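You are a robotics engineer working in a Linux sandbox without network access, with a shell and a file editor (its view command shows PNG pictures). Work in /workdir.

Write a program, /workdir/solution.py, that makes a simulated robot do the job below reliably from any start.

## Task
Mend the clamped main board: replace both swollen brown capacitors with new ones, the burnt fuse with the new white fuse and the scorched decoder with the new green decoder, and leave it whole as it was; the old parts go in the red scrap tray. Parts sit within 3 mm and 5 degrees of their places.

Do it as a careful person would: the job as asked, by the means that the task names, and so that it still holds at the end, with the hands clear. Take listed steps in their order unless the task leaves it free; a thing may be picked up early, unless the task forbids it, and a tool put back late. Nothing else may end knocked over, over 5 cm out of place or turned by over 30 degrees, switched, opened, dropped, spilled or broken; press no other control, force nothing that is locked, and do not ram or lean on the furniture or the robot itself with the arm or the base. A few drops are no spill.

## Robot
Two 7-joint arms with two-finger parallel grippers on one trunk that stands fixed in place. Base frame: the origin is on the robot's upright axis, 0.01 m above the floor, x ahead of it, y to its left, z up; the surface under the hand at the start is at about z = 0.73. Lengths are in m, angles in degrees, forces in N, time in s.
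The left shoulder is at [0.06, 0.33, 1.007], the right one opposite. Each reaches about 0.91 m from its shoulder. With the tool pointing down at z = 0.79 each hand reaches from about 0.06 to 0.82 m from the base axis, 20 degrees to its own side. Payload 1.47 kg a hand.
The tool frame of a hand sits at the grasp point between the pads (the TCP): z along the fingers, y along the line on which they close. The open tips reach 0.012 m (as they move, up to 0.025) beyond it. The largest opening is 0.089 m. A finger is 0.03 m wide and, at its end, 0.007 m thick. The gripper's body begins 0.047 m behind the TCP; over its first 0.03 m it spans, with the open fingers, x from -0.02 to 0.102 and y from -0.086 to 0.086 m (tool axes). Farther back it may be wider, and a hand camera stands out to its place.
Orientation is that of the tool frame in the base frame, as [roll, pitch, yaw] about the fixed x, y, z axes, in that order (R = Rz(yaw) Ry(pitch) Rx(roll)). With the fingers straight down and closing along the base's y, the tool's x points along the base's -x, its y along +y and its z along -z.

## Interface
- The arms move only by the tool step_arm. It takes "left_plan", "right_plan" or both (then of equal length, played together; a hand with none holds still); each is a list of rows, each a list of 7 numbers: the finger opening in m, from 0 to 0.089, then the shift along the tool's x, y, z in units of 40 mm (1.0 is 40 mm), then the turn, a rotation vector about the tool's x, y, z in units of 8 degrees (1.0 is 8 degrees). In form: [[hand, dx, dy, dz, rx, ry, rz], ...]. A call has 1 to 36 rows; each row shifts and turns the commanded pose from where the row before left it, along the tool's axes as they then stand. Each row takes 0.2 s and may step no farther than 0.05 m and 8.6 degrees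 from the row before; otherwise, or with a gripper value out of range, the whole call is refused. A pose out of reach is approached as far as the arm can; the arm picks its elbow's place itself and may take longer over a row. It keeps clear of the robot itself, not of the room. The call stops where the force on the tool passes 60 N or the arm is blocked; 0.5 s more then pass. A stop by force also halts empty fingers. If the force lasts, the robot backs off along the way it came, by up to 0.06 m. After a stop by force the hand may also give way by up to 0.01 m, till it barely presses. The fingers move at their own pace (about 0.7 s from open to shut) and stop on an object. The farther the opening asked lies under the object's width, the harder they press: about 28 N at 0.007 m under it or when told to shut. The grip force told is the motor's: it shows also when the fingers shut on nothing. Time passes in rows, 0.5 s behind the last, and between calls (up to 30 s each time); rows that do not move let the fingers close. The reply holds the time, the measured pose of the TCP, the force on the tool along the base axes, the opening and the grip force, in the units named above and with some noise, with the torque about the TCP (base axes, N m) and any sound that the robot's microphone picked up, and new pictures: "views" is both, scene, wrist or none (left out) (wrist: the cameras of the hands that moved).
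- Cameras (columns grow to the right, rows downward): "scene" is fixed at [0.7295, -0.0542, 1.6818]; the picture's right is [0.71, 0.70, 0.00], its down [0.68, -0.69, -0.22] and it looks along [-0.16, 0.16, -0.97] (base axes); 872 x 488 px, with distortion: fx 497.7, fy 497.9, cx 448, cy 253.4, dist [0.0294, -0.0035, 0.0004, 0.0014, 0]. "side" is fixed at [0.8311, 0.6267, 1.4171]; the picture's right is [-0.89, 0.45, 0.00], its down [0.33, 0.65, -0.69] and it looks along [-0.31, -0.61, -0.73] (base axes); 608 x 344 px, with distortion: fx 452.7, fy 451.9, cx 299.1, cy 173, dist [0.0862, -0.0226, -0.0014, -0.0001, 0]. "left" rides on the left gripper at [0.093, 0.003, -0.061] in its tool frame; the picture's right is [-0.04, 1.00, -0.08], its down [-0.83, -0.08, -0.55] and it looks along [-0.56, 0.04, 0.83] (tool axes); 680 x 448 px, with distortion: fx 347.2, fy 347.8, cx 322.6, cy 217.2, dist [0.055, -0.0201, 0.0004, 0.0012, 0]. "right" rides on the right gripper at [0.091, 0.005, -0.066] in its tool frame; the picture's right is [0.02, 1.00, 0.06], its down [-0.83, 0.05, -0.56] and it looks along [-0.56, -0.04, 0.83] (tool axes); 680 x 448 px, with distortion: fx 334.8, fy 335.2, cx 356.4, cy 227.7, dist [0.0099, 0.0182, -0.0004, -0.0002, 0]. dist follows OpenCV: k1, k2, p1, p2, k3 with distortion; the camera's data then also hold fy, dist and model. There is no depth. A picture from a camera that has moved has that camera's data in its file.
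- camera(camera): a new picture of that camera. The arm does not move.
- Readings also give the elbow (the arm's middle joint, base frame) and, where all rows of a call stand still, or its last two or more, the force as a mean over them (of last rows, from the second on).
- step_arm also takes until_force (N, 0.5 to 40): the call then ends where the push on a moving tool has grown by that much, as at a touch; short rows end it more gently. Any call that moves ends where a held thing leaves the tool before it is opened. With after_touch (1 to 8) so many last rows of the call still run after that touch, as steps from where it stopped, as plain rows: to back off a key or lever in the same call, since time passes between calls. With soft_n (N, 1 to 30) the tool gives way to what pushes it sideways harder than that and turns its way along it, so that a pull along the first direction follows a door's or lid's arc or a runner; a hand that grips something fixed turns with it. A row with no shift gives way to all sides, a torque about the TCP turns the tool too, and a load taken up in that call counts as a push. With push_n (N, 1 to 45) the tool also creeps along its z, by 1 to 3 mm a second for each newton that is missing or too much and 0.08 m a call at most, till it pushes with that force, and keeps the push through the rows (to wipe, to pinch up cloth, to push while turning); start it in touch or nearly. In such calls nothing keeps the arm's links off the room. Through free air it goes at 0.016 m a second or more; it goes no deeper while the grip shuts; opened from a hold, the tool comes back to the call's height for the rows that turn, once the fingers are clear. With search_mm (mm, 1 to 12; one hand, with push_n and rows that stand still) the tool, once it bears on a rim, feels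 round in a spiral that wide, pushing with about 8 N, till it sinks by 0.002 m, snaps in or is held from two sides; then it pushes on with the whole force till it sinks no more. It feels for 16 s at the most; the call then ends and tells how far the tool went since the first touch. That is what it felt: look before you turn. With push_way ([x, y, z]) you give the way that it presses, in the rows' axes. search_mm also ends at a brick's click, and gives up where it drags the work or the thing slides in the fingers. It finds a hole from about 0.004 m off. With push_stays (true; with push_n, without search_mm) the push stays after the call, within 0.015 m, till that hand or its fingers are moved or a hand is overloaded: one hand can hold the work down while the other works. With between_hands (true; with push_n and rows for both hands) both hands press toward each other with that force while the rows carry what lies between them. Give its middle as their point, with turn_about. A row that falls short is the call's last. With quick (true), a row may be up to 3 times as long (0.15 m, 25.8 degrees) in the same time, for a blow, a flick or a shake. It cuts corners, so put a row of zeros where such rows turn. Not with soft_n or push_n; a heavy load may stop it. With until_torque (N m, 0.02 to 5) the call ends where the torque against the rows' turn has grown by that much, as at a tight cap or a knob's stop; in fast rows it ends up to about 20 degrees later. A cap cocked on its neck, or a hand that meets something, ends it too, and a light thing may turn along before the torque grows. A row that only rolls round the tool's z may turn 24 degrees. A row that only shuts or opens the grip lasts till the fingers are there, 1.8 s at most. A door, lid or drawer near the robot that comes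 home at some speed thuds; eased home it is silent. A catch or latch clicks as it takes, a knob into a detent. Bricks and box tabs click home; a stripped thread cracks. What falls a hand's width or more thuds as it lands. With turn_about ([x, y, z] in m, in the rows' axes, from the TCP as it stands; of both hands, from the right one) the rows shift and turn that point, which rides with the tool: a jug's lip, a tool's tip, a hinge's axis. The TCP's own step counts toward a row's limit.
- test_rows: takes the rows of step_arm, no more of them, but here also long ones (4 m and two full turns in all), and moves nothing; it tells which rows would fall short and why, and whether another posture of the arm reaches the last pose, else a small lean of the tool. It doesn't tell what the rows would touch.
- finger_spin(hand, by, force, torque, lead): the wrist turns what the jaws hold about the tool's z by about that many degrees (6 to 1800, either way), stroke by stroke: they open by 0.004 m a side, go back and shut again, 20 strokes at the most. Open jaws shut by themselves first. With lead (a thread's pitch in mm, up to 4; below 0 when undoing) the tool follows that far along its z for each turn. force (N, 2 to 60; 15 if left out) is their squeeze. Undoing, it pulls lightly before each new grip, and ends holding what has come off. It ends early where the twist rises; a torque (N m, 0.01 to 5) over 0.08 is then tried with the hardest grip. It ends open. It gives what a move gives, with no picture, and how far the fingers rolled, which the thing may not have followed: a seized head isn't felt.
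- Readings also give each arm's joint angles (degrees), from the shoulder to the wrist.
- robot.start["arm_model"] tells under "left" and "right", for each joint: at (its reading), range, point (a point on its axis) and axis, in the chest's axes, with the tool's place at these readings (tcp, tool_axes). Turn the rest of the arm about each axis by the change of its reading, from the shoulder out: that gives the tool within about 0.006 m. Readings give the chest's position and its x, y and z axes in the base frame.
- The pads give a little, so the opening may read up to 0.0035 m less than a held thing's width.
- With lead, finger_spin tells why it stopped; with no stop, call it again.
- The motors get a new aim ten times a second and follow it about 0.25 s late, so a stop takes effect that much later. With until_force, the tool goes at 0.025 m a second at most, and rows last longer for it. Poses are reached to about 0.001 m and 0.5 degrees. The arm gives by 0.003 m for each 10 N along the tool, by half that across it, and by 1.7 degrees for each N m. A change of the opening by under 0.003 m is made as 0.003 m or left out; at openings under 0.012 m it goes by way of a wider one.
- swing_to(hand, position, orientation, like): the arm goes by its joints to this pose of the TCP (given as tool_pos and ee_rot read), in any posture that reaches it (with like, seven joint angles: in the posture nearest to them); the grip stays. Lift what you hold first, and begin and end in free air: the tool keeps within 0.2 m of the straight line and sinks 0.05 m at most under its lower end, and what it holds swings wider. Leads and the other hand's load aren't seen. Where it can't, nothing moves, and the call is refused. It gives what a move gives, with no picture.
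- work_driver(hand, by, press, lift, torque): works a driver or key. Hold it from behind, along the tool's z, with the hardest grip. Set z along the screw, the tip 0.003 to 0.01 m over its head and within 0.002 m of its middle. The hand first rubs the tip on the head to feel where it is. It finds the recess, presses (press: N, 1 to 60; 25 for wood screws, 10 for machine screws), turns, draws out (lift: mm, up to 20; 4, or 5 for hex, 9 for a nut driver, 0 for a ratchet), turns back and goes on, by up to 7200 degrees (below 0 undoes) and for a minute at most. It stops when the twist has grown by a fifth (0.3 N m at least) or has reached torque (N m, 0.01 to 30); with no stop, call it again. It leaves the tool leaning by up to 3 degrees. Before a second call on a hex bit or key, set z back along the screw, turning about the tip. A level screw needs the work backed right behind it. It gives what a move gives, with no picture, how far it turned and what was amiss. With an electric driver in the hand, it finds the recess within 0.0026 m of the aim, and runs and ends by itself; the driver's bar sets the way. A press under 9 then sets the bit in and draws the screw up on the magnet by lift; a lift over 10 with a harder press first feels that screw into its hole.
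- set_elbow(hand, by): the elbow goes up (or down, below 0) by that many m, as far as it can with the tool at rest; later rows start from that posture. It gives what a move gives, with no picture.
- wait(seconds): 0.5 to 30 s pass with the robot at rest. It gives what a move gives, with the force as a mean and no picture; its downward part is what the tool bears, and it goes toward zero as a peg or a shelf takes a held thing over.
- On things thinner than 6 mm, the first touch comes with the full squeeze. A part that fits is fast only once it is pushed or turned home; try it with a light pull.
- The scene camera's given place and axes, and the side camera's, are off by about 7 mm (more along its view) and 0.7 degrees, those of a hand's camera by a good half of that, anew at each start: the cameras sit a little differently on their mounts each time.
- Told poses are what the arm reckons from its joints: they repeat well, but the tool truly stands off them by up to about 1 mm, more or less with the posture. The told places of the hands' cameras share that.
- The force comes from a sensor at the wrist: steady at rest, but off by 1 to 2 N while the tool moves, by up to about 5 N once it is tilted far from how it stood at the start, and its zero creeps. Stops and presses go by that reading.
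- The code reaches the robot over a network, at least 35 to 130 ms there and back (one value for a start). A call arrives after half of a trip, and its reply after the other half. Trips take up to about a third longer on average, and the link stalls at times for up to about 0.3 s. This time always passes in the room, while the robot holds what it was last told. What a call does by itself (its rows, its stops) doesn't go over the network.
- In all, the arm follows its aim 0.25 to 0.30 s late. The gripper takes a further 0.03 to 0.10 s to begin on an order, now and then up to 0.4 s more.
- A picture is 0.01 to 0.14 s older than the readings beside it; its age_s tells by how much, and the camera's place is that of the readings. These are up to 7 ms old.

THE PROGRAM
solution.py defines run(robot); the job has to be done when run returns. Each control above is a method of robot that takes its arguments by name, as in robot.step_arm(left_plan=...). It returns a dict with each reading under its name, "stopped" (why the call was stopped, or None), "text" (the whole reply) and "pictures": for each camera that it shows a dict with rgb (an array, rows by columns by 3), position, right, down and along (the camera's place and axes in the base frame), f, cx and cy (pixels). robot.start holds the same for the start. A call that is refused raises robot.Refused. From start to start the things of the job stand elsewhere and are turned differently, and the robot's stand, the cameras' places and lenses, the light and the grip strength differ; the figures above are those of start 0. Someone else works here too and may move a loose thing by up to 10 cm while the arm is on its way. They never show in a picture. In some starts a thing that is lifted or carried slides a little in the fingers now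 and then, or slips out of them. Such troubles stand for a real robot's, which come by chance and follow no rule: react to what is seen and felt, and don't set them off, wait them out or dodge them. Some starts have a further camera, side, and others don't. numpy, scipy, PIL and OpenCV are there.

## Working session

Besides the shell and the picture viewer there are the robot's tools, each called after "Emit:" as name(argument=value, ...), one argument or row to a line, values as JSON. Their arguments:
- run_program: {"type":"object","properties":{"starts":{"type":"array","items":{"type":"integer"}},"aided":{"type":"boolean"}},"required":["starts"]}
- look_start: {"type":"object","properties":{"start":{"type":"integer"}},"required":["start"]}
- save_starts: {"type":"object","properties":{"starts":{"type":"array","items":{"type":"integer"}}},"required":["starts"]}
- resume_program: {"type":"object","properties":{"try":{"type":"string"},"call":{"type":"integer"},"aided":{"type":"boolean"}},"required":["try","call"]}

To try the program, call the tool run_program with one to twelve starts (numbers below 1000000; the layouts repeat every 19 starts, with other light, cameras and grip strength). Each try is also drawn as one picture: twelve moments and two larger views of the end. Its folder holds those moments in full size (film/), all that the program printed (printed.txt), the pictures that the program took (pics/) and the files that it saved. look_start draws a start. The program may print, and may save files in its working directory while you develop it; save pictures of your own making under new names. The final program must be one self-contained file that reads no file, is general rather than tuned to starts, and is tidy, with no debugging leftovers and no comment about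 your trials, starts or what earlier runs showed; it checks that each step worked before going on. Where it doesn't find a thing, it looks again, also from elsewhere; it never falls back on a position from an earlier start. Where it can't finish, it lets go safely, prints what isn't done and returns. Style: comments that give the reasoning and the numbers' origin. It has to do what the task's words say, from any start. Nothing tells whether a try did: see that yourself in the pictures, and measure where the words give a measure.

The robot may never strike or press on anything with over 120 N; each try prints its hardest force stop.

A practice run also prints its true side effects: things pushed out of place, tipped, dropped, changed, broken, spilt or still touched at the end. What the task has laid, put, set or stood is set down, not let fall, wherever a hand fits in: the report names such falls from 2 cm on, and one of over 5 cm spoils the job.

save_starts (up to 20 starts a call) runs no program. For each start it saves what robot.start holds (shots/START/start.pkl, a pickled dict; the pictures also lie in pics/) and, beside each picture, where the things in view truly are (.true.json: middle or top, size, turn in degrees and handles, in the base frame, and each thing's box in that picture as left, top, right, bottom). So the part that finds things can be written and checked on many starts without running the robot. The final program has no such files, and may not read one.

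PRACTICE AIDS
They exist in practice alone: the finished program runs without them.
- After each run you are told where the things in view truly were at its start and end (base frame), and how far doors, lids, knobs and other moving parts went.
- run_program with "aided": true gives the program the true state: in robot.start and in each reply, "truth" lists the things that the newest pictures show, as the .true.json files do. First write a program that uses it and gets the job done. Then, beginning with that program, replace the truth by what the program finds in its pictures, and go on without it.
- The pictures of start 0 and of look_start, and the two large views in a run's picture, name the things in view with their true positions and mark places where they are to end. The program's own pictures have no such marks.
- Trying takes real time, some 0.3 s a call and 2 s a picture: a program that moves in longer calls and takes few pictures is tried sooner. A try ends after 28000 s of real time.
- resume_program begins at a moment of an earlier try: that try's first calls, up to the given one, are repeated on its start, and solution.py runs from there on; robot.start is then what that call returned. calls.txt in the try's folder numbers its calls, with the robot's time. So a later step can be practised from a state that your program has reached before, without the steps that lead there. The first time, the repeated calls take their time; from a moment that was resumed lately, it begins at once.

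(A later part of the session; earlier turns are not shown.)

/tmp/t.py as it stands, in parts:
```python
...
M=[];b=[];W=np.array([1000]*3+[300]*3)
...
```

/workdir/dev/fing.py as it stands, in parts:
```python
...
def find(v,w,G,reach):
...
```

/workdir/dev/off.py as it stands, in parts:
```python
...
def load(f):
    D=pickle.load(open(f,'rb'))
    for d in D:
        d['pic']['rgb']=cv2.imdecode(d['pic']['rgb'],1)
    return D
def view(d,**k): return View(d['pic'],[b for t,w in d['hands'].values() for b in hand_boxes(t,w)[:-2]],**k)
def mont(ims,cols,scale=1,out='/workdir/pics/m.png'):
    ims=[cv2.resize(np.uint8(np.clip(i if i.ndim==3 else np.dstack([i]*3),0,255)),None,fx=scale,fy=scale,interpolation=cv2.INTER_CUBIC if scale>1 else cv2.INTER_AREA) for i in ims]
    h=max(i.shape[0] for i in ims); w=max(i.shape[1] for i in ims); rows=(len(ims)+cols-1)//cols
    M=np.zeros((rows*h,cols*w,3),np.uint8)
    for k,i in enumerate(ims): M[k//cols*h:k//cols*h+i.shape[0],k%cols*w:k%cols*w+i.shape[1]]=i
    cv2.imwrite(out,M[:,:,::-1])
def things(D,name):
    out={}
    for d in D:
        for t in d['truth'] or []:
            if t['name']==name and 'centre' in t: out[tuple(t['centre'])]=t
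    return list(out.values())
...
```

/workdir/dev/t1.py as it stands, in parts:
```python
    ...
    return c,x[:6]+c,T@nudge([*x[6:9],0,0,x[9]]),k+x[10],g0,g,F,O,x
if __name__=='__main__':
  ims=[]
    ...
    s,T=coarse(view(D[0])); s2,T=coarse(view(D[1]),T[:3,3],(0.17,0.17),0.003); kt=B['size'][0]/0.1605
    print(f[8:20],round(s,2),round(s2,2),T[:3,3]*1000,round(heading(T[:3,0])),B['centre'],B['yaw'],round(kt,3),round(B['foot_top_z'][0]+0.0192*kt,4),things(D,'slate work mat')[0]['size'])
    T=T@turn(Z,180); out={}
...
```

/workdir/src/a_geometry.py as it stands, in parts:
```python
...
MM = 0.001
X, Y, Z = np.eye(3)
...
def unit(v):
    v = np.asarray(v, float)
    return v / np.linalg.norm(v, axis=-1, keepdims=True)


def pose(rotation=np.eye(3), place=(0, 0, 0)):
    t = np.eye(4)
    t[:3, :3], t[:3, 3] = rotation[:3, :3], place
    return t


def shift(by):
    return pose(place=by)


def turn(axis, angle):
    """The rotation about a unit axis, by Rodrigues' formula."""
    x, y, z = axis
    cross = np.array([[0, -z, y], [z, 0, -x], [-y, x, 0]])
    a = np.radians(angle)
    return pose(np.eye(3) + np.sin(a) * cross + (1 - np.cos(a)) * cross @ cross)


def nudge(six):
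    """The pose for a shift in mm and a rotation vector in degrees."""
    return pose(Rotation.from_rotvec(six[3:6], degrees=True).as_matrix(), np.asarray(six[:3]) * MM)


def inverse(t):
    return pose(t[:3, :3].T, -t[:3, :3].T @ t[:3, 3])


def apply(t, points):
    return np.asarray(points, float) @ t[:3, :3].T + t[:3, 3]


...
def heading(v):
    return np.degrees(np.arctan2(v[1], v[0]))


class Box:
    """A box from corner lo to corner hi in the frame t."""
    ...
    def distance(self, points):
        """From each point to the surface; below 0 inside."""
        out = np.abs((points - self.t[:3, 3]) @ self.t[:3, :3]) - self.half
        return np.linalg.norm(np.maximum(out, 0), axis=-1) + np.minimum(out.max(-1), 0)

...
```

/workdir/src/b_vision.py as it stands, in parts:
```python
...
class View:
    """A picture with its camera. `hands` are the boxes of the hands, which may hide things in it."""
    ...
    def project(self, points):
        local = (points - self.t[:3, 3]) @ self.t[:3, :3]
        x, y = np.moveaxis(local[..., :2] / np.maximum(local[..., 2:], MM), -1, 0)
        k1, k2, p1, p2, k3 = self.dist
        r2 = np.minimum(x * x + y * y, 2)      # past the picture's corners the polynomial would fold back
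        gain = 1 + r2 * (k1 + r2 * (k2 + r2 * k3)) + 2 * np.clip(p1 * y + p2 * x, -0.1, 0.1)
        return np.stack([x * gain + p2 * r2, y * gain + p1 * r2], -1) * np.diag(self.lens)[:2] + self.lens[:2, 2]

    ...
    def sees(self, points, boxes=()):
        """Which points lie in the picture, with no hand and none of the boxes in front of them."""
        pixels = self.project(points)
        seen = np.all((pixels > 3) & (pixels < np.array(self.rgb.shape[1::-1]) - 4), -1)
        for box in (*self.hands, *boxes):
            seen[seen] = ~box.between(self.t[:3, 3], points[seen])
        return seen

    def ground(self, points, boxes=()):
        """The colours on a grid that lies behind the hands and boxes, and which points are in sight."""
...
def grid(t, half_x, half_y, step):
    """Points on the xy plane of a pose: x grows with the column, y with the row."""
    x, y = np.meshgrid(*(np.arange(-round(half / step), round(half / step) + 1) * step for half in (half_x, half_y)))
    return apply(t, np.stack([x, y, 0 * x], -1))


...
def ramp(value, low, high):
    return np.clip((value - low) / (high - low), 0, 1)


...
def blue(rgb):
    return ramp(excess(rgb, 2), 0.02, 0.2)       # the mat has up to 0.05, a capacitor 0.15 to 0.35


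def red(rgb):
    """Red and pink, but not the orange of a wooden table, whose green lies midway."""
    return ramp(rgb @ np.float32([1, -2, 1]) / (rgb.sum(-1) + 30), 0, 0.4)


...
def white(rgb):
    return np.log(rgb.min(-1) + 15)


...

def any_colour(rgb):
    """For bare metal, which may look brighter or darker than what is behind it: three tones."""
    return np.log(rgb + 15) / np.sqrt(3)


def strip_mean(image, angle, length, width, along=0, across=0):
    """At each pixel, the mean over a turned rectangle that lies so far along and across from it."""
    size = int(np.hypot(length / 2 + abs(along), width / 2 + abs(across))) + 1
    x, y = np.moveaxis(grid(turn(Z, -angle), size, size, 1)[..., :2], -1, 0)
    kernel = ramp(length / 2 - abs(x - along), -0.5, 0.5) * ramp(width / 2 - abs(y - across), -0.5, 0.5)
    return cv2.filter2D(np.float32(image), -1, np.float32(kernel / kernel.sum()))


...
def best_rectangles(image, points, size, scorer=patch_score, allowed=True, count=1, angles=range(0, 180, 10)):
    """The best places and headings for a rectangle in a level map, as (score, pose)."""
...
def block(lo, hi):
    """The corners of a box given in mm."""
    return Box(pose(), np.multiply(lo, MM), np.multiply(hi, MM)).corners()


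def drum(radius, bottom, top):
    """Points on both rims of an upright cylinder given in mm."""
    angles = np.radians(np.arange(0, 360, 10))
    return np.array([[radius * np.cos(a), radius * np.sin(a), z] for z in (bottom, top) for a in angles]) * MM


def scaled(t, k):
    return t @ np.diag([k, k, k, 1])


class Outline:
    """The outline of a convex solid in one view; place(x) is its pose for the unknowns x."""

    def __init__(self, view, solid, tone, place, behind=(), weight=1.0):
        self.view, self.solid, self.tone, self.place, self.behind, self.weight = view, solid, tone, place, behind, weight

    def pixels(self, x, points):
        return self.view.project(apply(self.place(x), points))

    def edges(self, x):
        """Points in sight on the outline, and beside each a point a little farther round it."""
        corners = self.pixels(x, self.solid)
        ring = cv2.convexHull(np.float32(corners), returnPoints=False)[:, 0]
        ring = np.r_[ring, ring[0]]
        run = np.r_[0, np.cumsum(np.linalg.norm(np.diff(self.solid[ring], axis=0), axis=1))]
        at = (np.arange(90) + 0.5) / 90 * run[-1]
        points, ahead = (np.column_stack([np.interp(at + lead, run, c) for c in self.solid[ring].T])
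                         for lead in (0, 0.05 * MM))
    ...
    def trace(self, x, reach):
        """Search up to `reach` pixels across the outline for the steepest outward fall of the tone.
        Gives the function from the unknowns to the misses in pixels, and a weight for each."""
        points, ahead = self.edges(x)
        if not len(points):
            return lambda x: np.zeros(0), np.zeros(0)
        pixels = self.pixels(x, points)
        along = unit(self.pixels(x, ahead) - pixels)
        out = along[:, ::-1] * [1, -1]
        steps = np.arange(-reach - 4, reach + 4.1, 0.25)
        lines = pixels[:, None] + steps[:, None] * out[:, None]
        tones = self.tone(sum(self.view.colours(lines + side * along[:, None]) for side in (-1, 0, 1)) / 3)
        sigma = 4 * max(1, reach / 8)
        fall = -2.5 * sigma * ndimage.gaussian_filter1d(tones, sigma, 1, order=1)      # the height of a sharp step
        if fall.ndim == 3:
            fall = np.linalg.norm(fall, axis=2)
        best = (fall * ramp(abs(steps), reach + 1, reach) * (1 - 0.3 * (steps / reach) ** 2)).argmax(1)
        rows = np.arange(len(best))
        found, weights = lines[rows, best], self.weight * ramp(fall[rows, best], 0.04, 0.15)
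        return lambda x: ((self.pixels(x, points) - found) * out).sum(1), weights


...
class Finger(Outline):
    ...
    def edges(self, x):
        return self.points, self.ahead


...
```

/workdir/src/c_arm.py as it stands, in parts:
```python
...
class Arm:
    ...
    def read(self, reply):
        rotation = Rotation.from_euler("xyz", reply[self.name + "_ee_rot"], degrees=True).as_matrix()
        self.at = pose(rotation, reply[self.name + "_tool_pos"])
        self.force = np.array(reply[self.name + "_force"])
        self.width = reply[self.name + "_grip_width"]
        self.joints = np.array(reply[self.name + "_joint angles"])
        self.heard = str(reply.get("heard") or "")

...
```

```bash
cd /workdir && cat > src/b2_parts.py <<'EOF'


# ---------------------------------------------------------------- the parts
# All things of the job share one scale k, which is measured on the board. The sizes here are in mm
# at k = 1, read off close-up pictures. A part's frame lies at its body's middle and is parallel to
# the board's when the part is seated.

class Kind:
    """A kind of part. `lying` turns it onto its side, with its longest extent along x. Prongs are
    its pins or tabs as (x, size along x, size along y); they also key it to its socket."""

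    PRONG_LENGTH = 5.6

    def __init__(self, name, size, tone=None, body=None, lying=pose(), prongs=()):
        self.name, self.size, self.tone, self.lying, self.prongs = name, np.array(size) * MM, tone, lying, prongs
        self.body = block(np.divide(size, -2), np.divide(size, 2)) if body is None else body
        self.footprint = np.abs(lying[:3, :3] @ self.size)

    def box(self, t, k):
        return Box(t, -k * (self.size / 2 + bool(self.prongs) * self.PRONG_LENGTH * MM * Z), k * self.size / 2)


CAPACITOR = Kind("capacitor", (16.2, 16.2, 22), blue, drum(8.05, -11, 11), turn(Y, 90), ((-4, 1, 3), (4, 3, 1)))
DECODER = Kind("decoder", (30, 6, 17), green, None, turn(X, 90), ((-4.3, 13.6, 1.2), (9, 5.2, 1.2)))
FUSE = Kind("fuse", (24, 4.6, 4.6), white, apply(turn(Y, 90), drum(2.2, -12, 12)))
COVER = Kind("cover", (45.5, 31.8, 26.7))
FUSE_CERAMIC = apply(turn(Y, 90), drum(2.3, -7, 7))


def spot(view, kind, k, points, clear_of, count=1):
    """Likely poses of a part that lies on a level grid, as (score, pose); 1 is a clear find."""
    rgb, seen = view.ground(points, clear_of)
    if kind is FUSE:    # it is hardly brighter than a light table, but nothing else there is a short thin bar
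        found = best_rectangles(white(rgb) - red(rgb), points, kind.footprint[:2] * k, ridge_score,
                                ndimage.binary_erosion(seen, iterations=3), count)
        return [(score / 0.15, t) for score, t in found]
    likeness = ramp(kind.tone(rgb), 0.25, 0.55) * seen
    return [(score / 0.6, t @ kind.lying) for score, t in best_rectangles(likeness, points, kind.footprint[:2] * k,
                                                                          count=count)]


def outlines_of(kind, view, place, weight=1.0):
    if kind is FUSE:    # the ceramic is always white; the end caps mirror their surroundings
        return [Outline(view, FUSE_CERAMIC, white, place, weight=weight),
                Outline(view, kind.body, any_colour, place, weight=weight)]
    return [Outline(view, kind.body, kind.tone, place, weight=weight)]


def keying_evidence(kind, view, t, k):
    """How well a picture shows the prongs, and a capacitor's stripe and top, where pose t puts them."""
    eye, bottom, evidence = apply(inverse(t), view.t[:3, 3]), -kind.size[2] / 2 / MM, 0
    across = unit(np.cross(Z, eye))
    pixel = np.linalg.norm(eye) / view.lens[0, 0] / k / MM

    def colours(points, behind=()):
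        points = apply(t, np.asarray(points) * k * MM)
        return view.colours(view.project(points)), view.sees(points, behind)

    body = [Box(t, -k * kind.size / 2, k * kind.size / 2)]
    for x, size_x, size_y in kind.prongs:       # each prong has two long edges
        half = (abs(across[0]) * size_x + abs(across[1]) * size_y) / 2
        line = np.linspace((x, 0, bottom - 1.5), (x, 0, bottom - 4.5), 6)
        for side in (-across, across):
            (inner, outer), seen = colours([line + side * max(half - 1.5 * pixel, 0),
                                            line + side * (half + 1.5 * pixel)], body)
            evidence += min(np.linalg.norm(seen.all(0) @ (any_colour(inner) - any_colour(outer))) / len(line), 0.8)
    if kind is CAPACITOR:       # the stripe (45 degrees wide, on the -x side) and the metal top are not blue
        ring = drum(1, 0, 0)[:36] / MM
        rgb, seen = colours([ring * 8.1 + z * Z for z in (-9, -6, -3, 0, 3, 6, 9)])
        facing = (ring @ unit(eye * [1, 1, 0]) > 0.35) & (ring[:, 0] < -0.92)
        evidence += 2 * ((0.5 - ramp(blue(rgb), 0.05, 0.3)) * seen * facing).sum() / 35
        if eye[2] > 0.25 * np.linalg.norm(eye):
            rgb, seen = colours(ring * 3.5 + 11 * Z)
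            evidence += 0.5 * np.mean((0.5 - ramp(blue(rgb), 0.2, 0.5)) * seen)
    return evidence


def key_turn(kind, sightings, k, either_end):
    """The turn of a part within its own outline that the sightings (view, pose) bear out best."""
    rolls = [turn(Z, angle) for angle in range(0, 360, 3 if kind is CAPACITOR else 180)]
    turns = rolls + [turn(X, 180) @ roll for roll in rolls if either_end]
    return max(turns, key=lambda turned: sum(keying_evidence(kind, view, t @ turned, k) for view, t in sightings))
EOF
mv src/b_vision.py src/b1_vision.py; cd dev && cat > t5.py <<'EOF'
from t1 import *
import json
def board_box(B,k): return Box(pose(turn(Z,B['yaw']),B['centre']),np.array([-82,-52,-15])*MM*k,np.array([82,52,6])*MM*k)
def test(tag,v,tr,half=(0.3,0.5),c=(0.6,0.05),step=0.0015):
    g=lambda n:[t for t in tr if t['name']==n and 'centre' in t]
    B=g('clamped main board')[0]; k=B['size'][0]/0.1605; z=B['foot_top_z'][0]; boxes=[board_box(B,k)]; t0=time.time()
    boxes+=[Box(pose(turn(Z,t['yaw']),t['centre']),-np.array(t['size'])/2-0.005,np.array(t['size'])/2+0.005) for t in g('red scrap tray')]
    if tag.endswith('scene'): boxes=[Box(b.t,-b.half-[.012,.012,0],b.half+[.012,.012,0]) for b in boxes]
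    o=[]
    for kind,n,cnt in((CAPACITOR,'new blue capacitor',3),(DECODER,'new green decoder',2),(FUSE,'new white fuse',3)):
        F=spot(v,kind,k,grid(shift([*c,z-0.003+kind.footprint[2]*k/2]),*half,step),boxes,cnt)
        for s,t in F:
            d=min([np.linalg.norm(t[:2,3]-a['centre'][:2]) for a in g(n)]+[9])
            o.append('%.1f:'%s+('%d'%(d*1000) if d<0.03 else 'X(%.2f,%.2f)'%tuple(t[:2,3]) if s>0.4 else 'x'))
            if s>0.6 and kind is not FUSE: boxes.append(Box(shift(t[:3,3]),[-.024,-.024,0],[.024,.024,0]))
        o.append('|')
    print(tag,*o,round(time.time()-t0,1))
for f in sorted(glob.glob('../runs/011*/data.pkl')):
    D=load(f); cal=pickle.load(open('cal_%s.pkl'%f.split('/')[2],'rb'))
    test(f[12:20]+'scene',view(D[0]),D[0]['truth'])
    d=[d for d in D if d['tag']=='over'][0]; test(f[12:20]+'over',view(d,correction=cal['left'][0]),D[0]['truth'])
for s in range(20):
    st=pickle.load(open(f'../shots/{s}/start.pkl','rb')); tr=json.load(open(f'../shots/{s}/pics/000_scene.true.json')); tr=tr if isinstance(tr,list) else tr['things']
    test('%d scene'%s,View(st['pictures']['scene']),tr)
EOF
python3 t5.py
```

```text
start20/scene 1.2:10 1.0:15 0.1:12 | 1.5:15 0.3:x | 0.4:x 0.4:x 0.4:x | 2.1
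start20/over 1.5:4 1.5:6 0.3:26 | 1.4:3 0.2:26 | 2.1:6 0.7:X(0.69,0.07) 0.6:X(0.70,-0.01) | 2.1
start25/scene 1.3:14 1.1:X(0.48,0.48) 0.9:X(0.49,0.51) | 1.5:15 1.0:X(0.38,0.48) | 3.4:X(0.72,-0.23) 2.2:17 1.7:X(0.31,0.50) | 2.0
start25/over 1.5:2 1.0:X(0.49,0.53) 0.9:X(0.51,0.51) | 1.5:4 0.6:X(0.46,0.55) | 2.7:1 1.1:X(0.55,0.51) 0.7:X(0.47,0.05) | 1.7
start30/scene 1.3:4 1.2:7 1.0:X(0.60,-0.37) | 1.4:4 0.3:x | 2.5:X(0.63,-0.44) 2.5:4 1.4:X(0.69,-0.40) | 1.7
start30/over 1.5:5 1.4:5 0.3:14 | 1.5:2 0.3:28 | 2.6:2 0.4:X(0.52,-0.04) 0.4:21 | 1.7
start31/scene 1.1:18 1.1:X(0.46,0.55) 0.9:18 | 1.5:16 1.0:X(0.40,0.55) | 0.8:16 0.5:X(0.30,0.54) 0.4:X(0.35,0.52) | 1.7
start31/over 1.5:3 1.1:X(0.49,0.54) 1.0:9 | 1.5:6 0.3:25 | 0.9:4 0.4:X(0.69,0.06) 0.4:X(0.87,0.47) | 1.7
start36/scene 1.2:2 1.0:2 0.9:X(0.55,0.51) | 1.5:5 1.1:X(0.49,0.55) | 1.6:1 1.0:X(0.57,0.55) 0.6:X(0.52,0.54) | 1.7
start36/over 1.4:0 0.7:X(0.55,0.54) 0.6:X(0.55,0.50) | 1.5:4 0.4:23 | 1.3:3 0.6:X(0.47,0.01) 0.6:22 | 1.7
0 scene 1.4:19 1.3:18 1.1:X(0.57,-0.45) | 1.5:21 0.3:x | 2.7:19 2.3:X(0.64,-0.40) 2.2:X(0.66,-0.38) | 1.7
1 scene 1.4:10 1.4:15 1.2:X(0.46,0.54) | 1.5:10 1.2:X(0.40,0.55) | 1.4:X(0.31,0.31) 1.0:X(0.35,0.52) 1.0:X(0.32,0.52) | 1.7
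2 scene 1.5:4 1.5:4 0.3:15 | 1.5:2 0.3:24 | 1.7:2 0.9:X(0.50,-0.27) 0.7:X(0.46,-0.11) | 1.7
3 scene 1.2:13 1.0:11 0.9:X(0.55,-0.43) | 0.8:3 0.1:26 | 2.1:13 0.8:X(0.71,-0.24) 0.8:X(0.71,-0.27) | 1.7
4 scene 1.0:20 0.7:18 0.5:X(0.56,-0.45) | 0.8:17 0.3:x | 3.3:X(0.30,0.31) 1.7:20 1.0:X(0.73,-0.22) | 1.7
5 scene 1.3:4 1.1:2 0.2:23 | 1.4:2 0.3:25 | 2.5:5 1.5:X(0.34,0.35) 1.2:X(0.32,-0.37) | 1.7
6 scene 1.2:10 0.7:17 0.2:10 | 1.5:12 0.3:x | 2.4:10 1.0:X(0.50,0.19) 0.7:X(0.38,-0.42) | 1.8
7 scene 1.5:12 1.4:13 1.0:X(0.60,-0.41) | 1.5:11 0.3:x | 2.2:X(0.30,0.36) 2.2:14 1.7:X(0.63,-0.45) | 1.9
8 scene 1.2:18 0.9:X(0.58,-0.38) 0.9:17 | 1.5:14 0.3:x | 1.8:24 1.4:X(0.33,-0.08) 0.7:X(0.31,-0.16) | 1.7
9 scene 1.4:8 1.4:6 1.1:X(0.60,-0.42) | 1.5:13 0.3:27 | 2.8:11 2.8:X(0.54,-0.45) 2.2:X(0.53,-0.42) | 1.7
10 scene 1.5:2 1.4:7 1.2:X(0.64,-0.45) | 1.5:10 0.3:x | 2.2:5 1.4:X(0.56,-0.44) 1.2:X(0.76,-0.26) | 1.8
11 scene 1.3:8 1.2:8 1.0:X(0.60,-0.36) | 1.4:10 0.3:17 | 2.5:X(0.64,-0.44) 2.3:14 2.2:X(0.62,-0.42) | 1.8
12 scene 1.5:10 1.4:2 1.1:X(0.49,0.54) | 1.5:3 1.0:X(0.42,0.54) | 1.5:8 0.8:X(0.43,-0.39) 0.6:X(0.48,-0.39) | 1.8
13 scene 1.4:5 1.4:10 1.3:X(0.53,-0.45) | 1.5:4 0.2:23 | 1.8:4 1.4:X(0.70,-0.27) 1.3:X(0.70,-0.30) | 1.7
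14 scene 1.3:6 1.3:10 0.2:15 | 1.5:10 0.3:x | 2.5:10 0.6:X(0.56,0.40) 0.5:X(0.76,-0.24) | 1.8
15 scene 1.3:10 1.2:12 1.0:X(0.62,-0.41) | 1.5:8 0.3:x | 3.1:X(0.53,-0.43) 2.2:X(0.52,-0.41) 2.1:14 | 1.8
16 scene 1.5:21 1.2:21 0.3:x | 1.4:23 0.3:x | 2.1:20 2.1:X(0.68,-0.39) 1.2:X(0.69,-0.28) | 1.8
17 scene 1.2:7 1.0:X(0.53,0.51) 0.4:1 | 1.4:9 0.2:x | 1.7:8 0.8:X(0.32,-0.38) 0.6:X(0.44,-0.33) | 1.8
18 scene 1.5:19 1.4:12 0.3:4 | 1.5:10 0.3:20 | 2.9:17 1.4:X(0.30,0.34) 0.9:X(0.32,-0.15) | 1.8
19 scene 1.2:3 1.0:4 1.0:X(0.68,-0.39) | 1.3:4 0.3:27 | 3.4:X(0.64,-0.45) 2.7:X(0.62,-0.42) 2.6:2 | 1.8
```

```bash
cd /workdir/dev && cat > t6.py <<'EOF'
from t1 import *
def board_box(B,k): return Box(pose(turn(Z,B['yaw']),B['centre']),np.array([-81,-51,-15])*MM*k,np.array([81,51,-5])*MM*k)
def crop(v,kind,t,k,S=5,h=48):
    c=np.int32(v.project(t[:3,3])); im=np.pad(np.uint8(np.clip(v.rgb,0,255)),((h+200,h+200),(h+200,h+200),(0,0)))[c[1]+200:c[1]+200+2*h,c[0]+200:c[0]+200+2*h]; im=cv2.resize(im,None,fx=S,fy=S,interpolation=cv2.INTER_CUBIC)
    f=lambda P:np.int32((v.project(apply(scaled(t,k),P))-c+h)*S+(S-1)/2)
    o=Outline(v,kind.body,None,lambda x:scaled(t,k))
    for p in f(o.edges(0)[0])[::2]: cv2.circle(im,tuple(p.tolist()),1,(255,0,255),-1)
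    b=-kind.size[2]/2/MM
    for i,(x,sx,sy) in enumerate(kind.prongs): cv2.polylines(im,[cv2.convexHull(f(block((x-sx/2,-sy/2,b-5.6),(x+sx/2,sy/2,b))))],True,[(255,0,0),(0,255,255)][i])
    return im
if __name__=='__main__':
  ims=[]
  for f in sorted(glob.glob('../runs/011*/data.pkl')):
    D=load(f); cal=pickle.load(open('cal_%s.pkl'%f.split('/')[2],'rb')); B=things(D,'clamped main board')[0]; k=things(D,'slate work mat')[0]['size'][0]/0.5
    for kind,name in((CAPACITOR,'new blue capacitor'),(DECODER,'new green decoder'),(FUSE,'new white fuse')):
        for j,c in enumerate(things(D[:1],name)):
            V=[view(d,correction=cal[d['cam']][0]) for d in D if d['tag'][:-1]==name.split()[-1]+str(j)]; t0=time.time()
            z=B['foot_top_z'][0]-0.003+kind.footprint[2]*k/2
            s,t=spot(V[0],kind,k,grid(shift([*c['centre'][:2],z]),0.04,0.04,0.0008),[board_box(B,k)])[0]
            pl=lambda x:scaled(shift(t[:3,3])@nudge(x)@pose(t),k)@np.diag([1+x[6],1+x[6 if kind is CAPACITOR else 7],1+x[7 if kind is FUSE else 8],1])
            x,g=fit([o for v in V for o in outlines_of(kind,v,pl)],[3,3,4,4,4,8,1e-4,1e-4,1e-4],(8,5,3,2,2))
            T=shift(t[:3,3])@nudge(x)@pose(t); t=T; x2,g2=fit([o for v in V for o in outlines_of(kind,v,pl)],[3,3,4,4,4,8,.1,.1,.1],(3,2,2))
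            e=''
            if kind.prongs:
                T=T@key_turn(kind,[(v,T) for v in V],k,True); ev=lambda T:sum(keying_evidence(kind,v,T,k) for v in V)
                T2=T@turn(X,180); T2=T2@key_turn(kind,[(v,T2) for v in V],k,False); e=np.array([ev(T),ev(T@turn(Z,180)),ev(T2)])
            print(f[17:19],kind.name[:3],round(s,1),round(g,2),(kind.box(T,k).t[:3,3]-c['centre'])*1000,np.degrees(np.arcsin(T[2,[0,2]])).round(),x2[6:]*100,e,round(time.time()-t0,1))
            ims+=[crop(v,kind,T,k,2.5) for v in V]
  mont(ims,8,1)
EOF
python3 t6.py
```

```text
20 cap 1.5 0.72 [ 1.7  -1.32 -1.18] [56. -3.] [-4.   0.  -3.3] [ 1.91 -0.67  0.32] 3.0
20 cap 1.5 1.0 [ 0.54 -1.38 -0.57] [86.  4.] [-1.93  0.   -3.31] [ 2.15 -0.2   0.21] 2.9
20 dec 1.5 0.96 [-0.49 -0.22  1.12] [-3.  1.] [ 0.88 -8.17 -3.05] [5.01 1.72 0.25] 0.1
20 fus 1.3 0.97 [ 1.42 -1.1  -0.89] [-6. 84.] [ 0.19 -8.31  0.  ]  0.2
25 cap 1.5 0.35 [-0.07  0.79 -3.16] [90.  0.] [-5.73  0.    0.07] [ 3.52 -0.13  0.55] 3.0
25 cap 0.6 0.06 [ 4.39 -2.92  3.18] [-27.  -0.] [-19.43   0.    -2.28] [1.29 0.49 1.28] 3.0
25 dec 1.6 0.9 [2.02 0.54 2.32] [5. 2.] [-2.73 -2.39 -4.4 ] [5.1  1.46 0.23] 0.1
25 fus 2.8 0.94 [-0.17 -0.49 -0.18] [ 1. 89.] [-0.44 -2.59  0.  ]  0.2
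30 cap 1.5 0.93 [-0.63  0.39  2.2 ] [73. -5.] [-3.32  0.   -4.03] [3.81 1.14 0.29] 2.9
30 cap 1.5 1.0 [-0.08  0.28 -2.43] [71.  0.] [-3.25  0.   -0.01] [ 2.36 -0.82  0.4 ] 3.0
30 dec 1.5 1.0 [-0.77 -0.28  1.51] [-5. -3.] [ 0.76 -1.34  0.06] [5.58 2.37 0.98] 0.1
30 fus 2.8 0.8 [-0.1  -0.25  0.74] [ 1. 89.] [-1.8  -2.75  0.  ]  0.2
31 cap 1.2 0.87 [ 0.58  1.06 -2.88] [88. -1.] [-7.89  0.   -4.01] [ 1.32 -0.85  0.69] 3.0
31 cap 1.5 0.72 [-0.14  1.67 -2.55] [78.  0.] [-4.07  0.   -1.45] [ 2.12 -0.96  0.33] 2.9
31 dec 1.6 1.0 [ 0.21 -0.22 -3.71] [1. 4.] [-2.51 -8.45 -2.73] [2.37 0.71 0.18] 0.1
31 fus 1.8 0.99 [-0.18  0.74  0.29] [-3. 87.] [-2.54 -4.55  0.  ]  0.2
36 cap 1.4 1.0 [ 1.29 -0.44 -1.44] [86. -1.] [-0.93  0.   -1.06] [2.71 0.32 0.24] 2.9
36 cap 1.4 0.56 [-0.78  0.82 -2.8 ] [75.  3.] [-10.31   0.    -6.69] [ 1.8  -1.05  1.08] 3.1
36 dec 1.6 1.0 [-0.34  1.03 -1.15] [-2. -0.] [ 1.   -2.16  0.19] [2.84 1.   0.32] 0.1
36 fus 2.0 0.91 [-0.35  1.12 -0.63] [ 2. 88.] [-0.06 -0.05  0.  ]  0.2
```

View /workdir/pics/m.png

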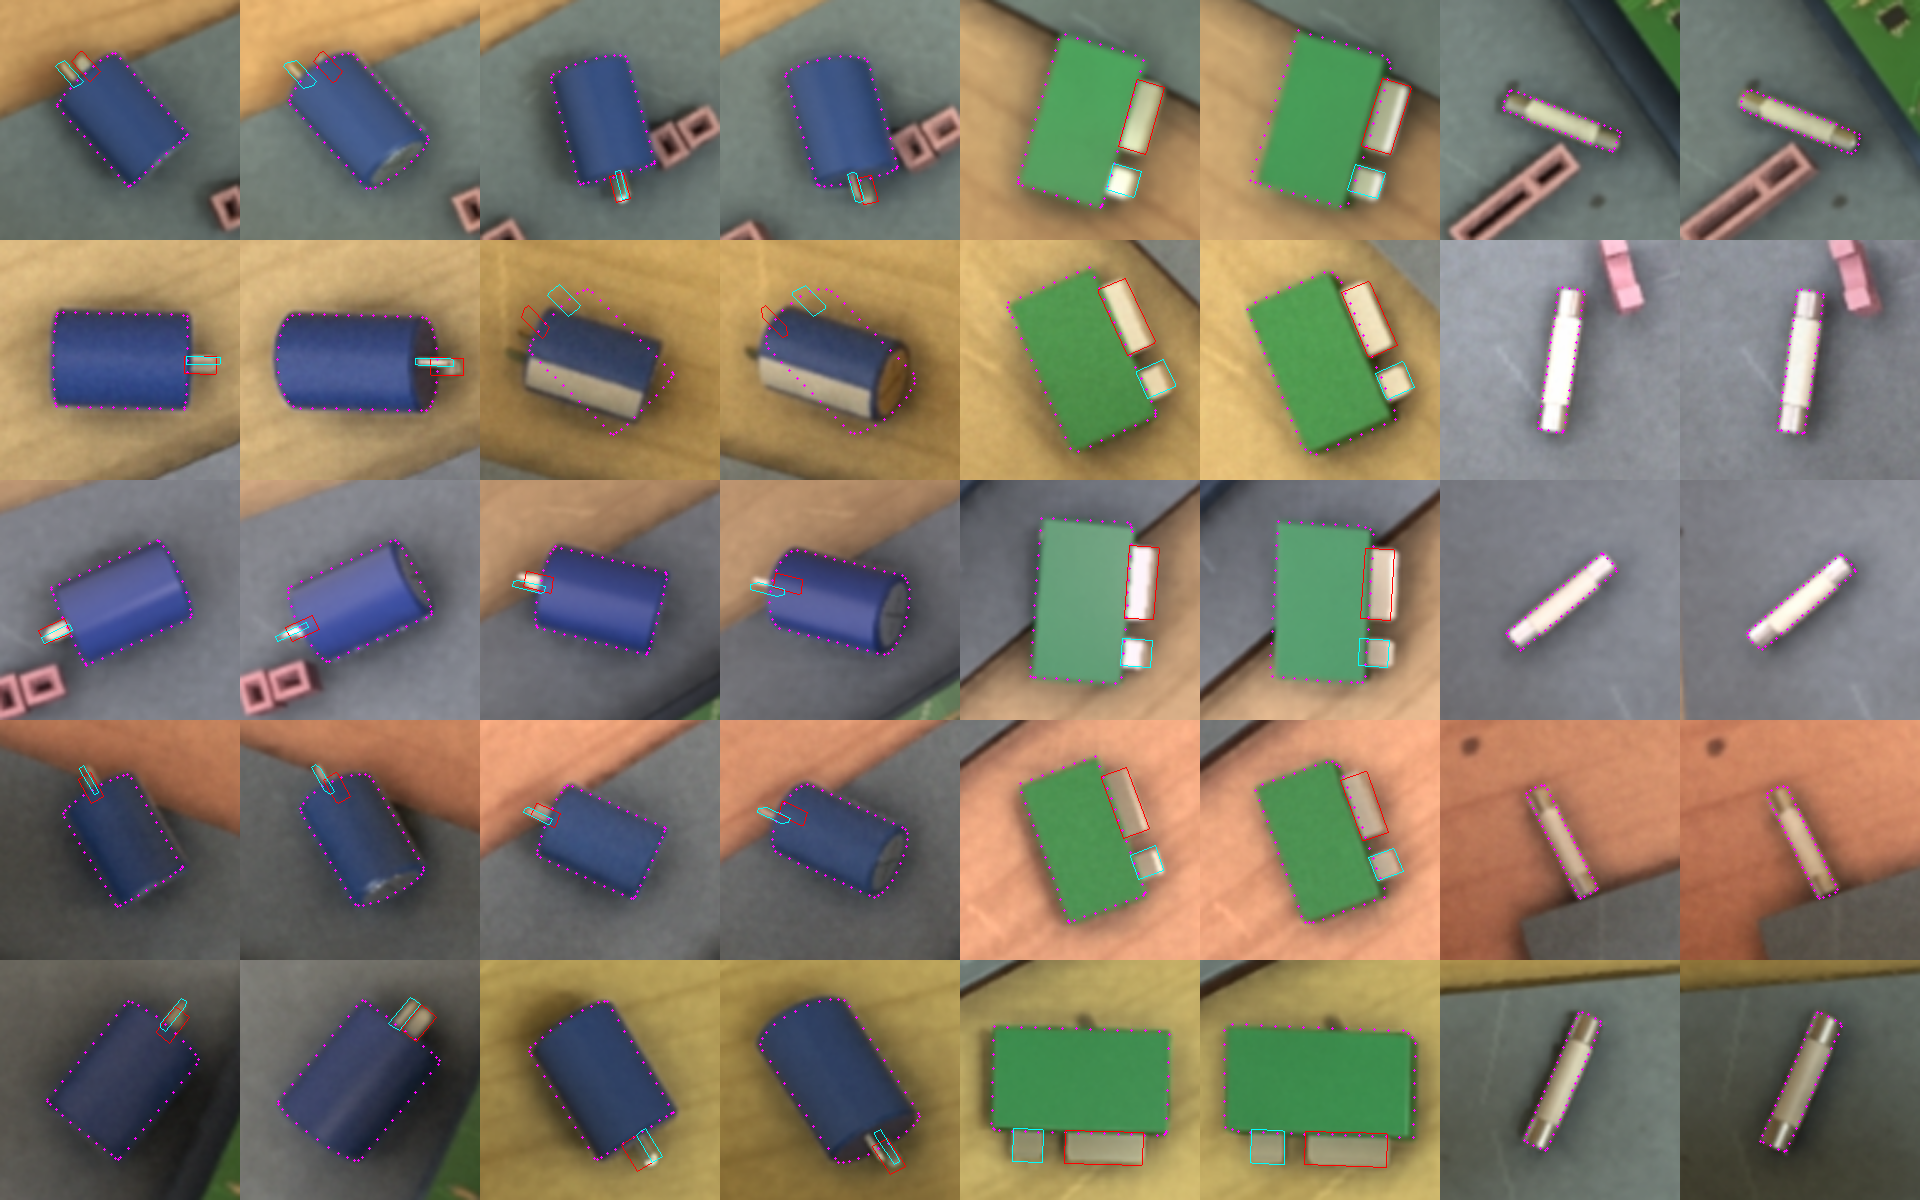

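```bash
cd /workdir && python3 - <<'EOF'
s=open('src/b1_vision.py').read()
a=s.index('def any_colour'); b=s.index('def strip_mean')
s=s[:a]+s[b:]
a=s.index('class Outline'); b=s.index('    def pixels')
s=s[:a]+'''class Outline:
    """The outline of a convex solid in one view; place(x) is its pose for the unknowns x. An edge is
    where the tone falls. To the share `any_step`, any change of colour counts instead: that is
    sharper than a hue, and also serves for metal, which may be brighter or darker than its ground."""

    def __init__(self, view, solid, tone, place, any_step=0.0, behind=()):
        self.view, self.solid, self.tone, self.place = view, solid, tone, place
        self.any_step, self.behind = any_step, behind

'''+s[b:]
a=s.index('        tones = self.tone('); b=s.index('        best = (fall')
s=s[:a]+'''        rgb = sum(self.view.colours(lines + side * along[:, None]) for side in (-1, 0, 1)) / 3
        sigma = 4 * max(0.9, reach / 8)
        tone, colour = (ndimage.gaussian_filter1d(values, sigma, 1, order=1) * 2.5 * sigma   # a sharp step's height
                        for values in (self.tone(rgb), rgb / (np.linalg.norm(rgb.mean(1), axis=1) + 25)[:, None, None]))
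        fall = self.any_step * np.linalg.norm(colour, axis=2) - (1 - self.any_step) * tone
'''+s[b:]
s=s.replace("self.weight * ramp(fall","ramp(fall")
open('src/b1_vision.py','w').write(s)
s=open('src/b2_parts.py').read()
a=s.index('def outlines_of'); b=s.index('def keying_evidence')
s=s[:a]+'''def outlines_of(kind, view, place, behind=()):
    if kind is FUSE:    # the ceramic is always white; the end caps mirror their surroundings
        return [Outline(view, FUSE_CERAMIC, white, place, 0.3, behind), Outline(view, kind.body, white, place, 1, behind)]
    return [Outline(view, kind.body, kind.tone, place, 0.8, behind)]


def measure_lying(kind, views, guess, k, spread=(4, 4, 3, 4, 4, 10)):
    """A lying part's pose and its support. A stripe or a neighbour may have misled the first guess,
    so if that fits badly, guesses beside it and turned from it are tried too."""
    fits = []
    for angle, aside in itertools.product((0, 25, -25, 90), (0, 3, -3)):
        start = shift(guess[:3, 3]) @ turn(Z, angle) @ pose(guess) @ shift(kind.lying[1, :3] * aside * MM)

        def place(x):
            return shift(start[:3, 3]) @ nudge(x) @ pose(start)

        x, support = fit([o for view in views for o in outlines_of(kind, view, lambda x: scaled(place(x), k))],
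                         spread, (8, 5, 3, 2, 2))
        fits.append((place(x), support))
        if support > 0.75:
            break
    return max(fits, key=lambda found: found[1])


'''+s[b:]
s=s.replace("evidence += min(np.linalg.norm(seen.all(0) @ (any_colour(inner) - any_colour(outer))) / len(line), 0.8)","contrast = seen.all(0) @ np.log((inner + 15) / (outer + 15)) / len(line)\n            evidence += min(np.sqrt(np.mean(contrast ** 2)), 0.8)")
a=s.index('    rolls = [turn')
s=s[:a]+'''    def best(turns):
        return max(turns, key=lambda turned: sum(keying_evidence(kind, view, t @ turned, k) for view, t in sightings))

    rough = best(turn(X, end) @ turn(Z, roll) for end in (0, 180)[:1 + either_end]
                 for roll in range(0, 360, 10 if kind is CAPACITOR else 180))
    return best(rough @ turn(Z, roll) for roll in range(-8, 9, 2)) if kind is CAPACITOR else rough
'''
s=s.replace("(16.2, 16.2, 22), blue, drum(8.05, -11, 11)","(16, 16, 22), blue, drum(8, -11, 11)")
open('src/b2_parts.py','w').write(s)
s=open('dev/t6.py').read()
s=s.replace("x,g=fit([o for v in V for o in outlines_of(kind,v,pl)],[3,3,4,4,4,8,1e-4,1e-4,1e-4],(8,5,3,2,2))","T,g=measure_lying(kind,V,t,k)").replace("T=shift(t[:3,3])@nudge(x)@pose(t); t=T","t=T")
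open('dev/t6.py','w').write(s)
EOF
cd dev && python3 t6.py
```

```text
20 cap 1.5 1.0 [ 1.76 -1.34 -0.09] [58. -1.] [-1.18  0.   -1.38] [ 1.87 -0.29  0.3 ] 1.0
20 cap 1.5 1.0 [ 0.39 -1.48 -0.04] [88.  2.] [ 0.23  0.   -2.41] [ 2.43 -0.42  0.2 ] 1.0
20 dec 1.5 1.0 [-0.56 -0.18  0.28] [-4.  3.] [-0.29 -8.88 -2.28] [5.25 1.97 0.25] 0.1
20 fus 1.3 0.94 [ 1.44 -1.27 -2.  ] [-5. 85.] [ -0.04 -10.22   0.  ]  0.2
25 cap 1.5 1.0 [-0.32  0.38 -0.28] [86. -4.] [0.47 0.   0.04] [ 3.45 -0.28  0.6 ] 1.1
25 cap 0.7 0.8 [ 5.1   0.23 -1.03] [-20.   3.] [-3.68  0.   -2.42] [1.6  0.87 1.31] 1.1
25 dec 1.6 1.0 [2.01 0.31 2.58] [2. 3.] [-2.33 -0.81 -2.43] [5.29 1.8  0.23] 0.1
25 fus 2.8 0.91 [-0.15 -0.49 -0.26] [ 1. 89.] [-0.61 -4.02  0.  ]  0.2
30 cap 1.5 1.0 [-0.24  0.15  1.33] [74.  0.] [-5.32  0.    1.2 ] [3.48 0.99 0.32] 1.1
30 cap 1.5 1.0 [-0.1   0.05 -0.9 ] [83. -0.] [-0.36  0.    0.76] [2.82 0.2  0.39] 1.1
30 dec 1.5 1.0 [-1.04 -0.26  1.03] [-6. -1.] [-0.63 -1.68 -1.46] [5.26 2.56 1.01] 0.1
30 fus 2.8 0.78 [-0.07 -0.22  0.61] [ 0. 89.] [-2.18 -4.95  0.  ]  0.2
31 cap 1.2 1.0 [ 0.88  0.43 -0.98] [84.  0.] [ 1.02  0.   -0.65] [ 1.47 -0.84  0.89] 1.1
31 cap 1.5 1.0 [-0.04  1.53 -1.28] [76.  0.] [-1.93  0.   -0.35] [ 2.14 -0.87  0.33] 1.1
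31 dec 1.6 1.0 [-0.1  -0.41 -2.28] [0. 1.] [-0.83 -7.3  -1.27] [2.59 0.79 0.18] 0.1
31 fus 1.8 0.97 [-0.15  0.74  0.31] [-3. 87.] [-2.82 -6.46  0.  ]  0.2
36 cap 1.4 1.0 [ 1.27 -0.53 -0.64] [89. -1.] [1.23 0.   0.09] [2.8  0.12 0.25] 1.0
36 cap 1.4 1.0 [-1.57  0.42  1.39] [87.  3.] [-1.27  0.   -1.2 ] [ 2.26 -0.76  0.92] 1.1
36 dec 1.6 1.0 [-0.44  0.97 -1.01] [-1. -1.] [ 1.13 -0.56  0.56] [2.85 0.93 0.33] 0.1
36 fus 2.0 0.83 [-0.33  1.13 -0.69] [ 2. 88.] [-0.16 -0.95  0.  ]  0.2
```

```bash
cd /workdir && python3 - <<'EOF'
s=open('src/b1_vision.py').read()
s=s.replace('''    return ramp(rgb @ np.float32([1, -2, 1]) / (rgb.sum(-1) + 30), 0, 0.4)''','''    r, g, b = np.moveaxis(rgb, -1, 0)
    return ramp((r - g - np.maximum(g - b, 0)) / (r + g + b + 30), 0, 0.3)''')
open('src/b1_vision.py','w').write(s)
s=open('src/b2_parts.py').read()
a=s.index('    if kind is CAPACITOR:       # the stripe'); b=s.index('def key_turn')
s=s[:a]+'''    if kind is CAPACITOR:
        ring = drum(1, 0, 0)[:36] / MM
        rgb, seen = colours([ring * 8 + z * Z for z in range(-9, 10, 3)])
        seen &= ring @ unit(eye * [1, 1, 0]) > 0.35
        stripe = seen & (ring[:, 0] < -0.92)        # 45 degrees wide, on the -x side, and not blue
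        evidence += ((1 - 2 * ramp(blue(rgb), 0.05, 0.3)) * stripe).sum() / 35
        end, end_seen = colours(ring * 4 + 11 * np.sign(eye[2]) * Z)
        if abs(eye[2]) > 0.25 * np.linalg.norm(eye) and seen.any() and end_seen.any():
            # In red light the metal top is brighter than the blue sleeve; the underside is not.
            metal = np.log((np.median(end[end_seen, 0]) + 15) / (np.percentile(rgb[seen, 0], 30) + 15))
            evidence += np.sign(eye[2]) * (ramp(metal, 0, 0.5) - 0.5)
    return evidence


'''+s[b:]
s=s.replace("white(rgb) - red(rgb), points","white(rgb) - 0.7 * red(rgb), points").replace("(30, 6, 17)","(30, 6, 16.8)")
open('src/b2_parts.py','w').write(s)
EOF
cd dev && cat > t7.py <<'EOF'
from t1 import *
ims=[]
for f in sorted(glob.glob('../runs/011*/data.pkl')):
    D=load(f); cal=pickle.load(open('cal_%s.pkl'%f.split('/')[2],'rb')); M=things(D,'slate work mat')[0]; TR=things(D,'red scrap tray')[0]; _,T,k=cal['left']
    V=[view(d,correction=cal[d['cam']][0]) for d in D if d['tag']=='over']; zm=T[2,3]-0.0192*k
    P=grid(shift([*T[:2,3],zm]),0.25,0.5,0.004); G=[v.ground(P) for v in V]; n=sum(s for c,s in G)
    like=lambda tone,d:(sum(tone(c)*s for c,s in G)+d*1e-3)/(n+1e-3)
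    s1,tr=best_rectangles(like(red,0),P,(0.103*k,0.087*k),angles=range(0,180,5))[0]
    bx=[Box(T,np.array([-80,-50,-30])*MM*k,np.array([80,50,0])*MM*k),Box(tr,[-.07,-.06,-.01],[.07,.06,.03])]
    s2,m=best_rectangles(np.maximum(like(cool,0.5),np.min([b.distance(P) for b in bx],0)<0),P,(0.5*k,0.159*k),angles=range(60,121,2))[0]
    O=[Outline(v,block((-250,-79.5,-0.1),(250,79.5,0)),cool,lambda x:scaled(m@nudge(x),k),0.5,bx) for v in V]
    x,g=fit(O,[15,8,0.5,.1,.1,3],(20,10,5,3)); m2=m@nudge(x)
    O2=[Outline(v,block((-51.5,-43.5,0),(51.5,43.5,22)),red,lambda x:scaled(tr@nudge(x),k)@np.diag([1+x[6],1+x[7],1,1]),0.3) for v in V]
    x2,g2=fit(O2,[8,8,0.5,.1,.1,5,.05,.05],(15,8,4,3)); t2=tr@nudge(x2)
    print(round(s2,2),round(g,2),x[:2],(m2[:2,3]-M['centre'][:2])*1000,round(heading(m2[:3,0])-180-M['yaw'],1),'tray',round(s1,2),round(g2,2),(t2[:2,3]-TR['centre'][:2])*1000,round(heading(t2[:3,0])-180-TR['yaw'],1),x2[6:],np.array(TR['size'])/k*1000)
    S=[view(d,correction=cal[d['cam']][0]) for d in D if d['cam']=='left']
    O3=[Outline(v,block((-80,-50,-19.2),(80,50,-10)),dark,lambda x:scaled(T@nudge([x[3],x[4],0,0,0,0]),k)@shift([0,0,-0.0192])@np.diag([1+x[0],1+x[1],1+x[2],1])@shift([0,0,0.0192]),0.3,[Box(T,np.array([-77,-47,-2])*MM*k,np.array([77,47,0])*MM*k)]) for v in S]
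    print('   base',*fit(O3,[.03,.03,.4,1,1],(6,4,3,2)))
    v=[view(d,correction=cal[d['cam']][0]) for d in D if d['tag']=='fuse0a'][0]; c=things(D,'new white fuse')[0]['centre']
    a,b=[v.ground(grid(shift([*c[:2],zm+h]),0.09,0.09,0.0005))[0] for h in(0.001,0.009)]; a[(red(a)>0.3)&(red(b)>0.3)]*=[0,1,0]; ims.append(a)
mont(ims,5,1)
EOF
python3 t7.py
```

```text
0.92 0.96 [-1.16  1.36] [-1.05 -0.1 ] -0.3 tray 0.69 0.79 [-1.94  1.5 ] -0.2 [-0.1 -0.1] [96.67 81.32 20.71]
   base [ 0.   -0.01 -0.25 -0.02  0.18] 0.47936558315233996
0.89 0.81 [-2.83  1.59] [2.13 0.52] 0.1 tray 0.88 0.73 [2.17 1.25] -0.4 [-0.01 -0.01] [101.74  85.68  20.65]
   base [ 0.   -0.01 -0.15  0.01  0.19] 0.8921888412587629
0.93 0.92 [-0.44  1.11] [-0.87 -0.35] -0.1 tray 0.9 0.9 [ 1.19 -0.82] -0.0 [-0.05 -0.06] [98.06 84.05 23.35]
   base [ 0.   -0.   -0.19 -0.32  0.11] 0.723501913913288
0.93 0.87 [-0.26  1.31] [-0.17 -0.37] 0.1 tray 0.66 1.0 [ 3.23 -0.13] 0.0 [0.07 0.06] [109.91  93.75  22.63]
   base [ 0.01  0.   -0.53  0.02  0.04] 0.7227872346005907
0.86 0.8 [-2.13  1.34] [-0.49 -1.93] 0.1 tray 0.8 0.93 [ 0.2  -1.46] 0.0 [ 0.01 -0.02] [104.49  84.04  22.71]
   base [-0.01  0.   -0.48  0.15  0.28] 0.7018335408098592
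```

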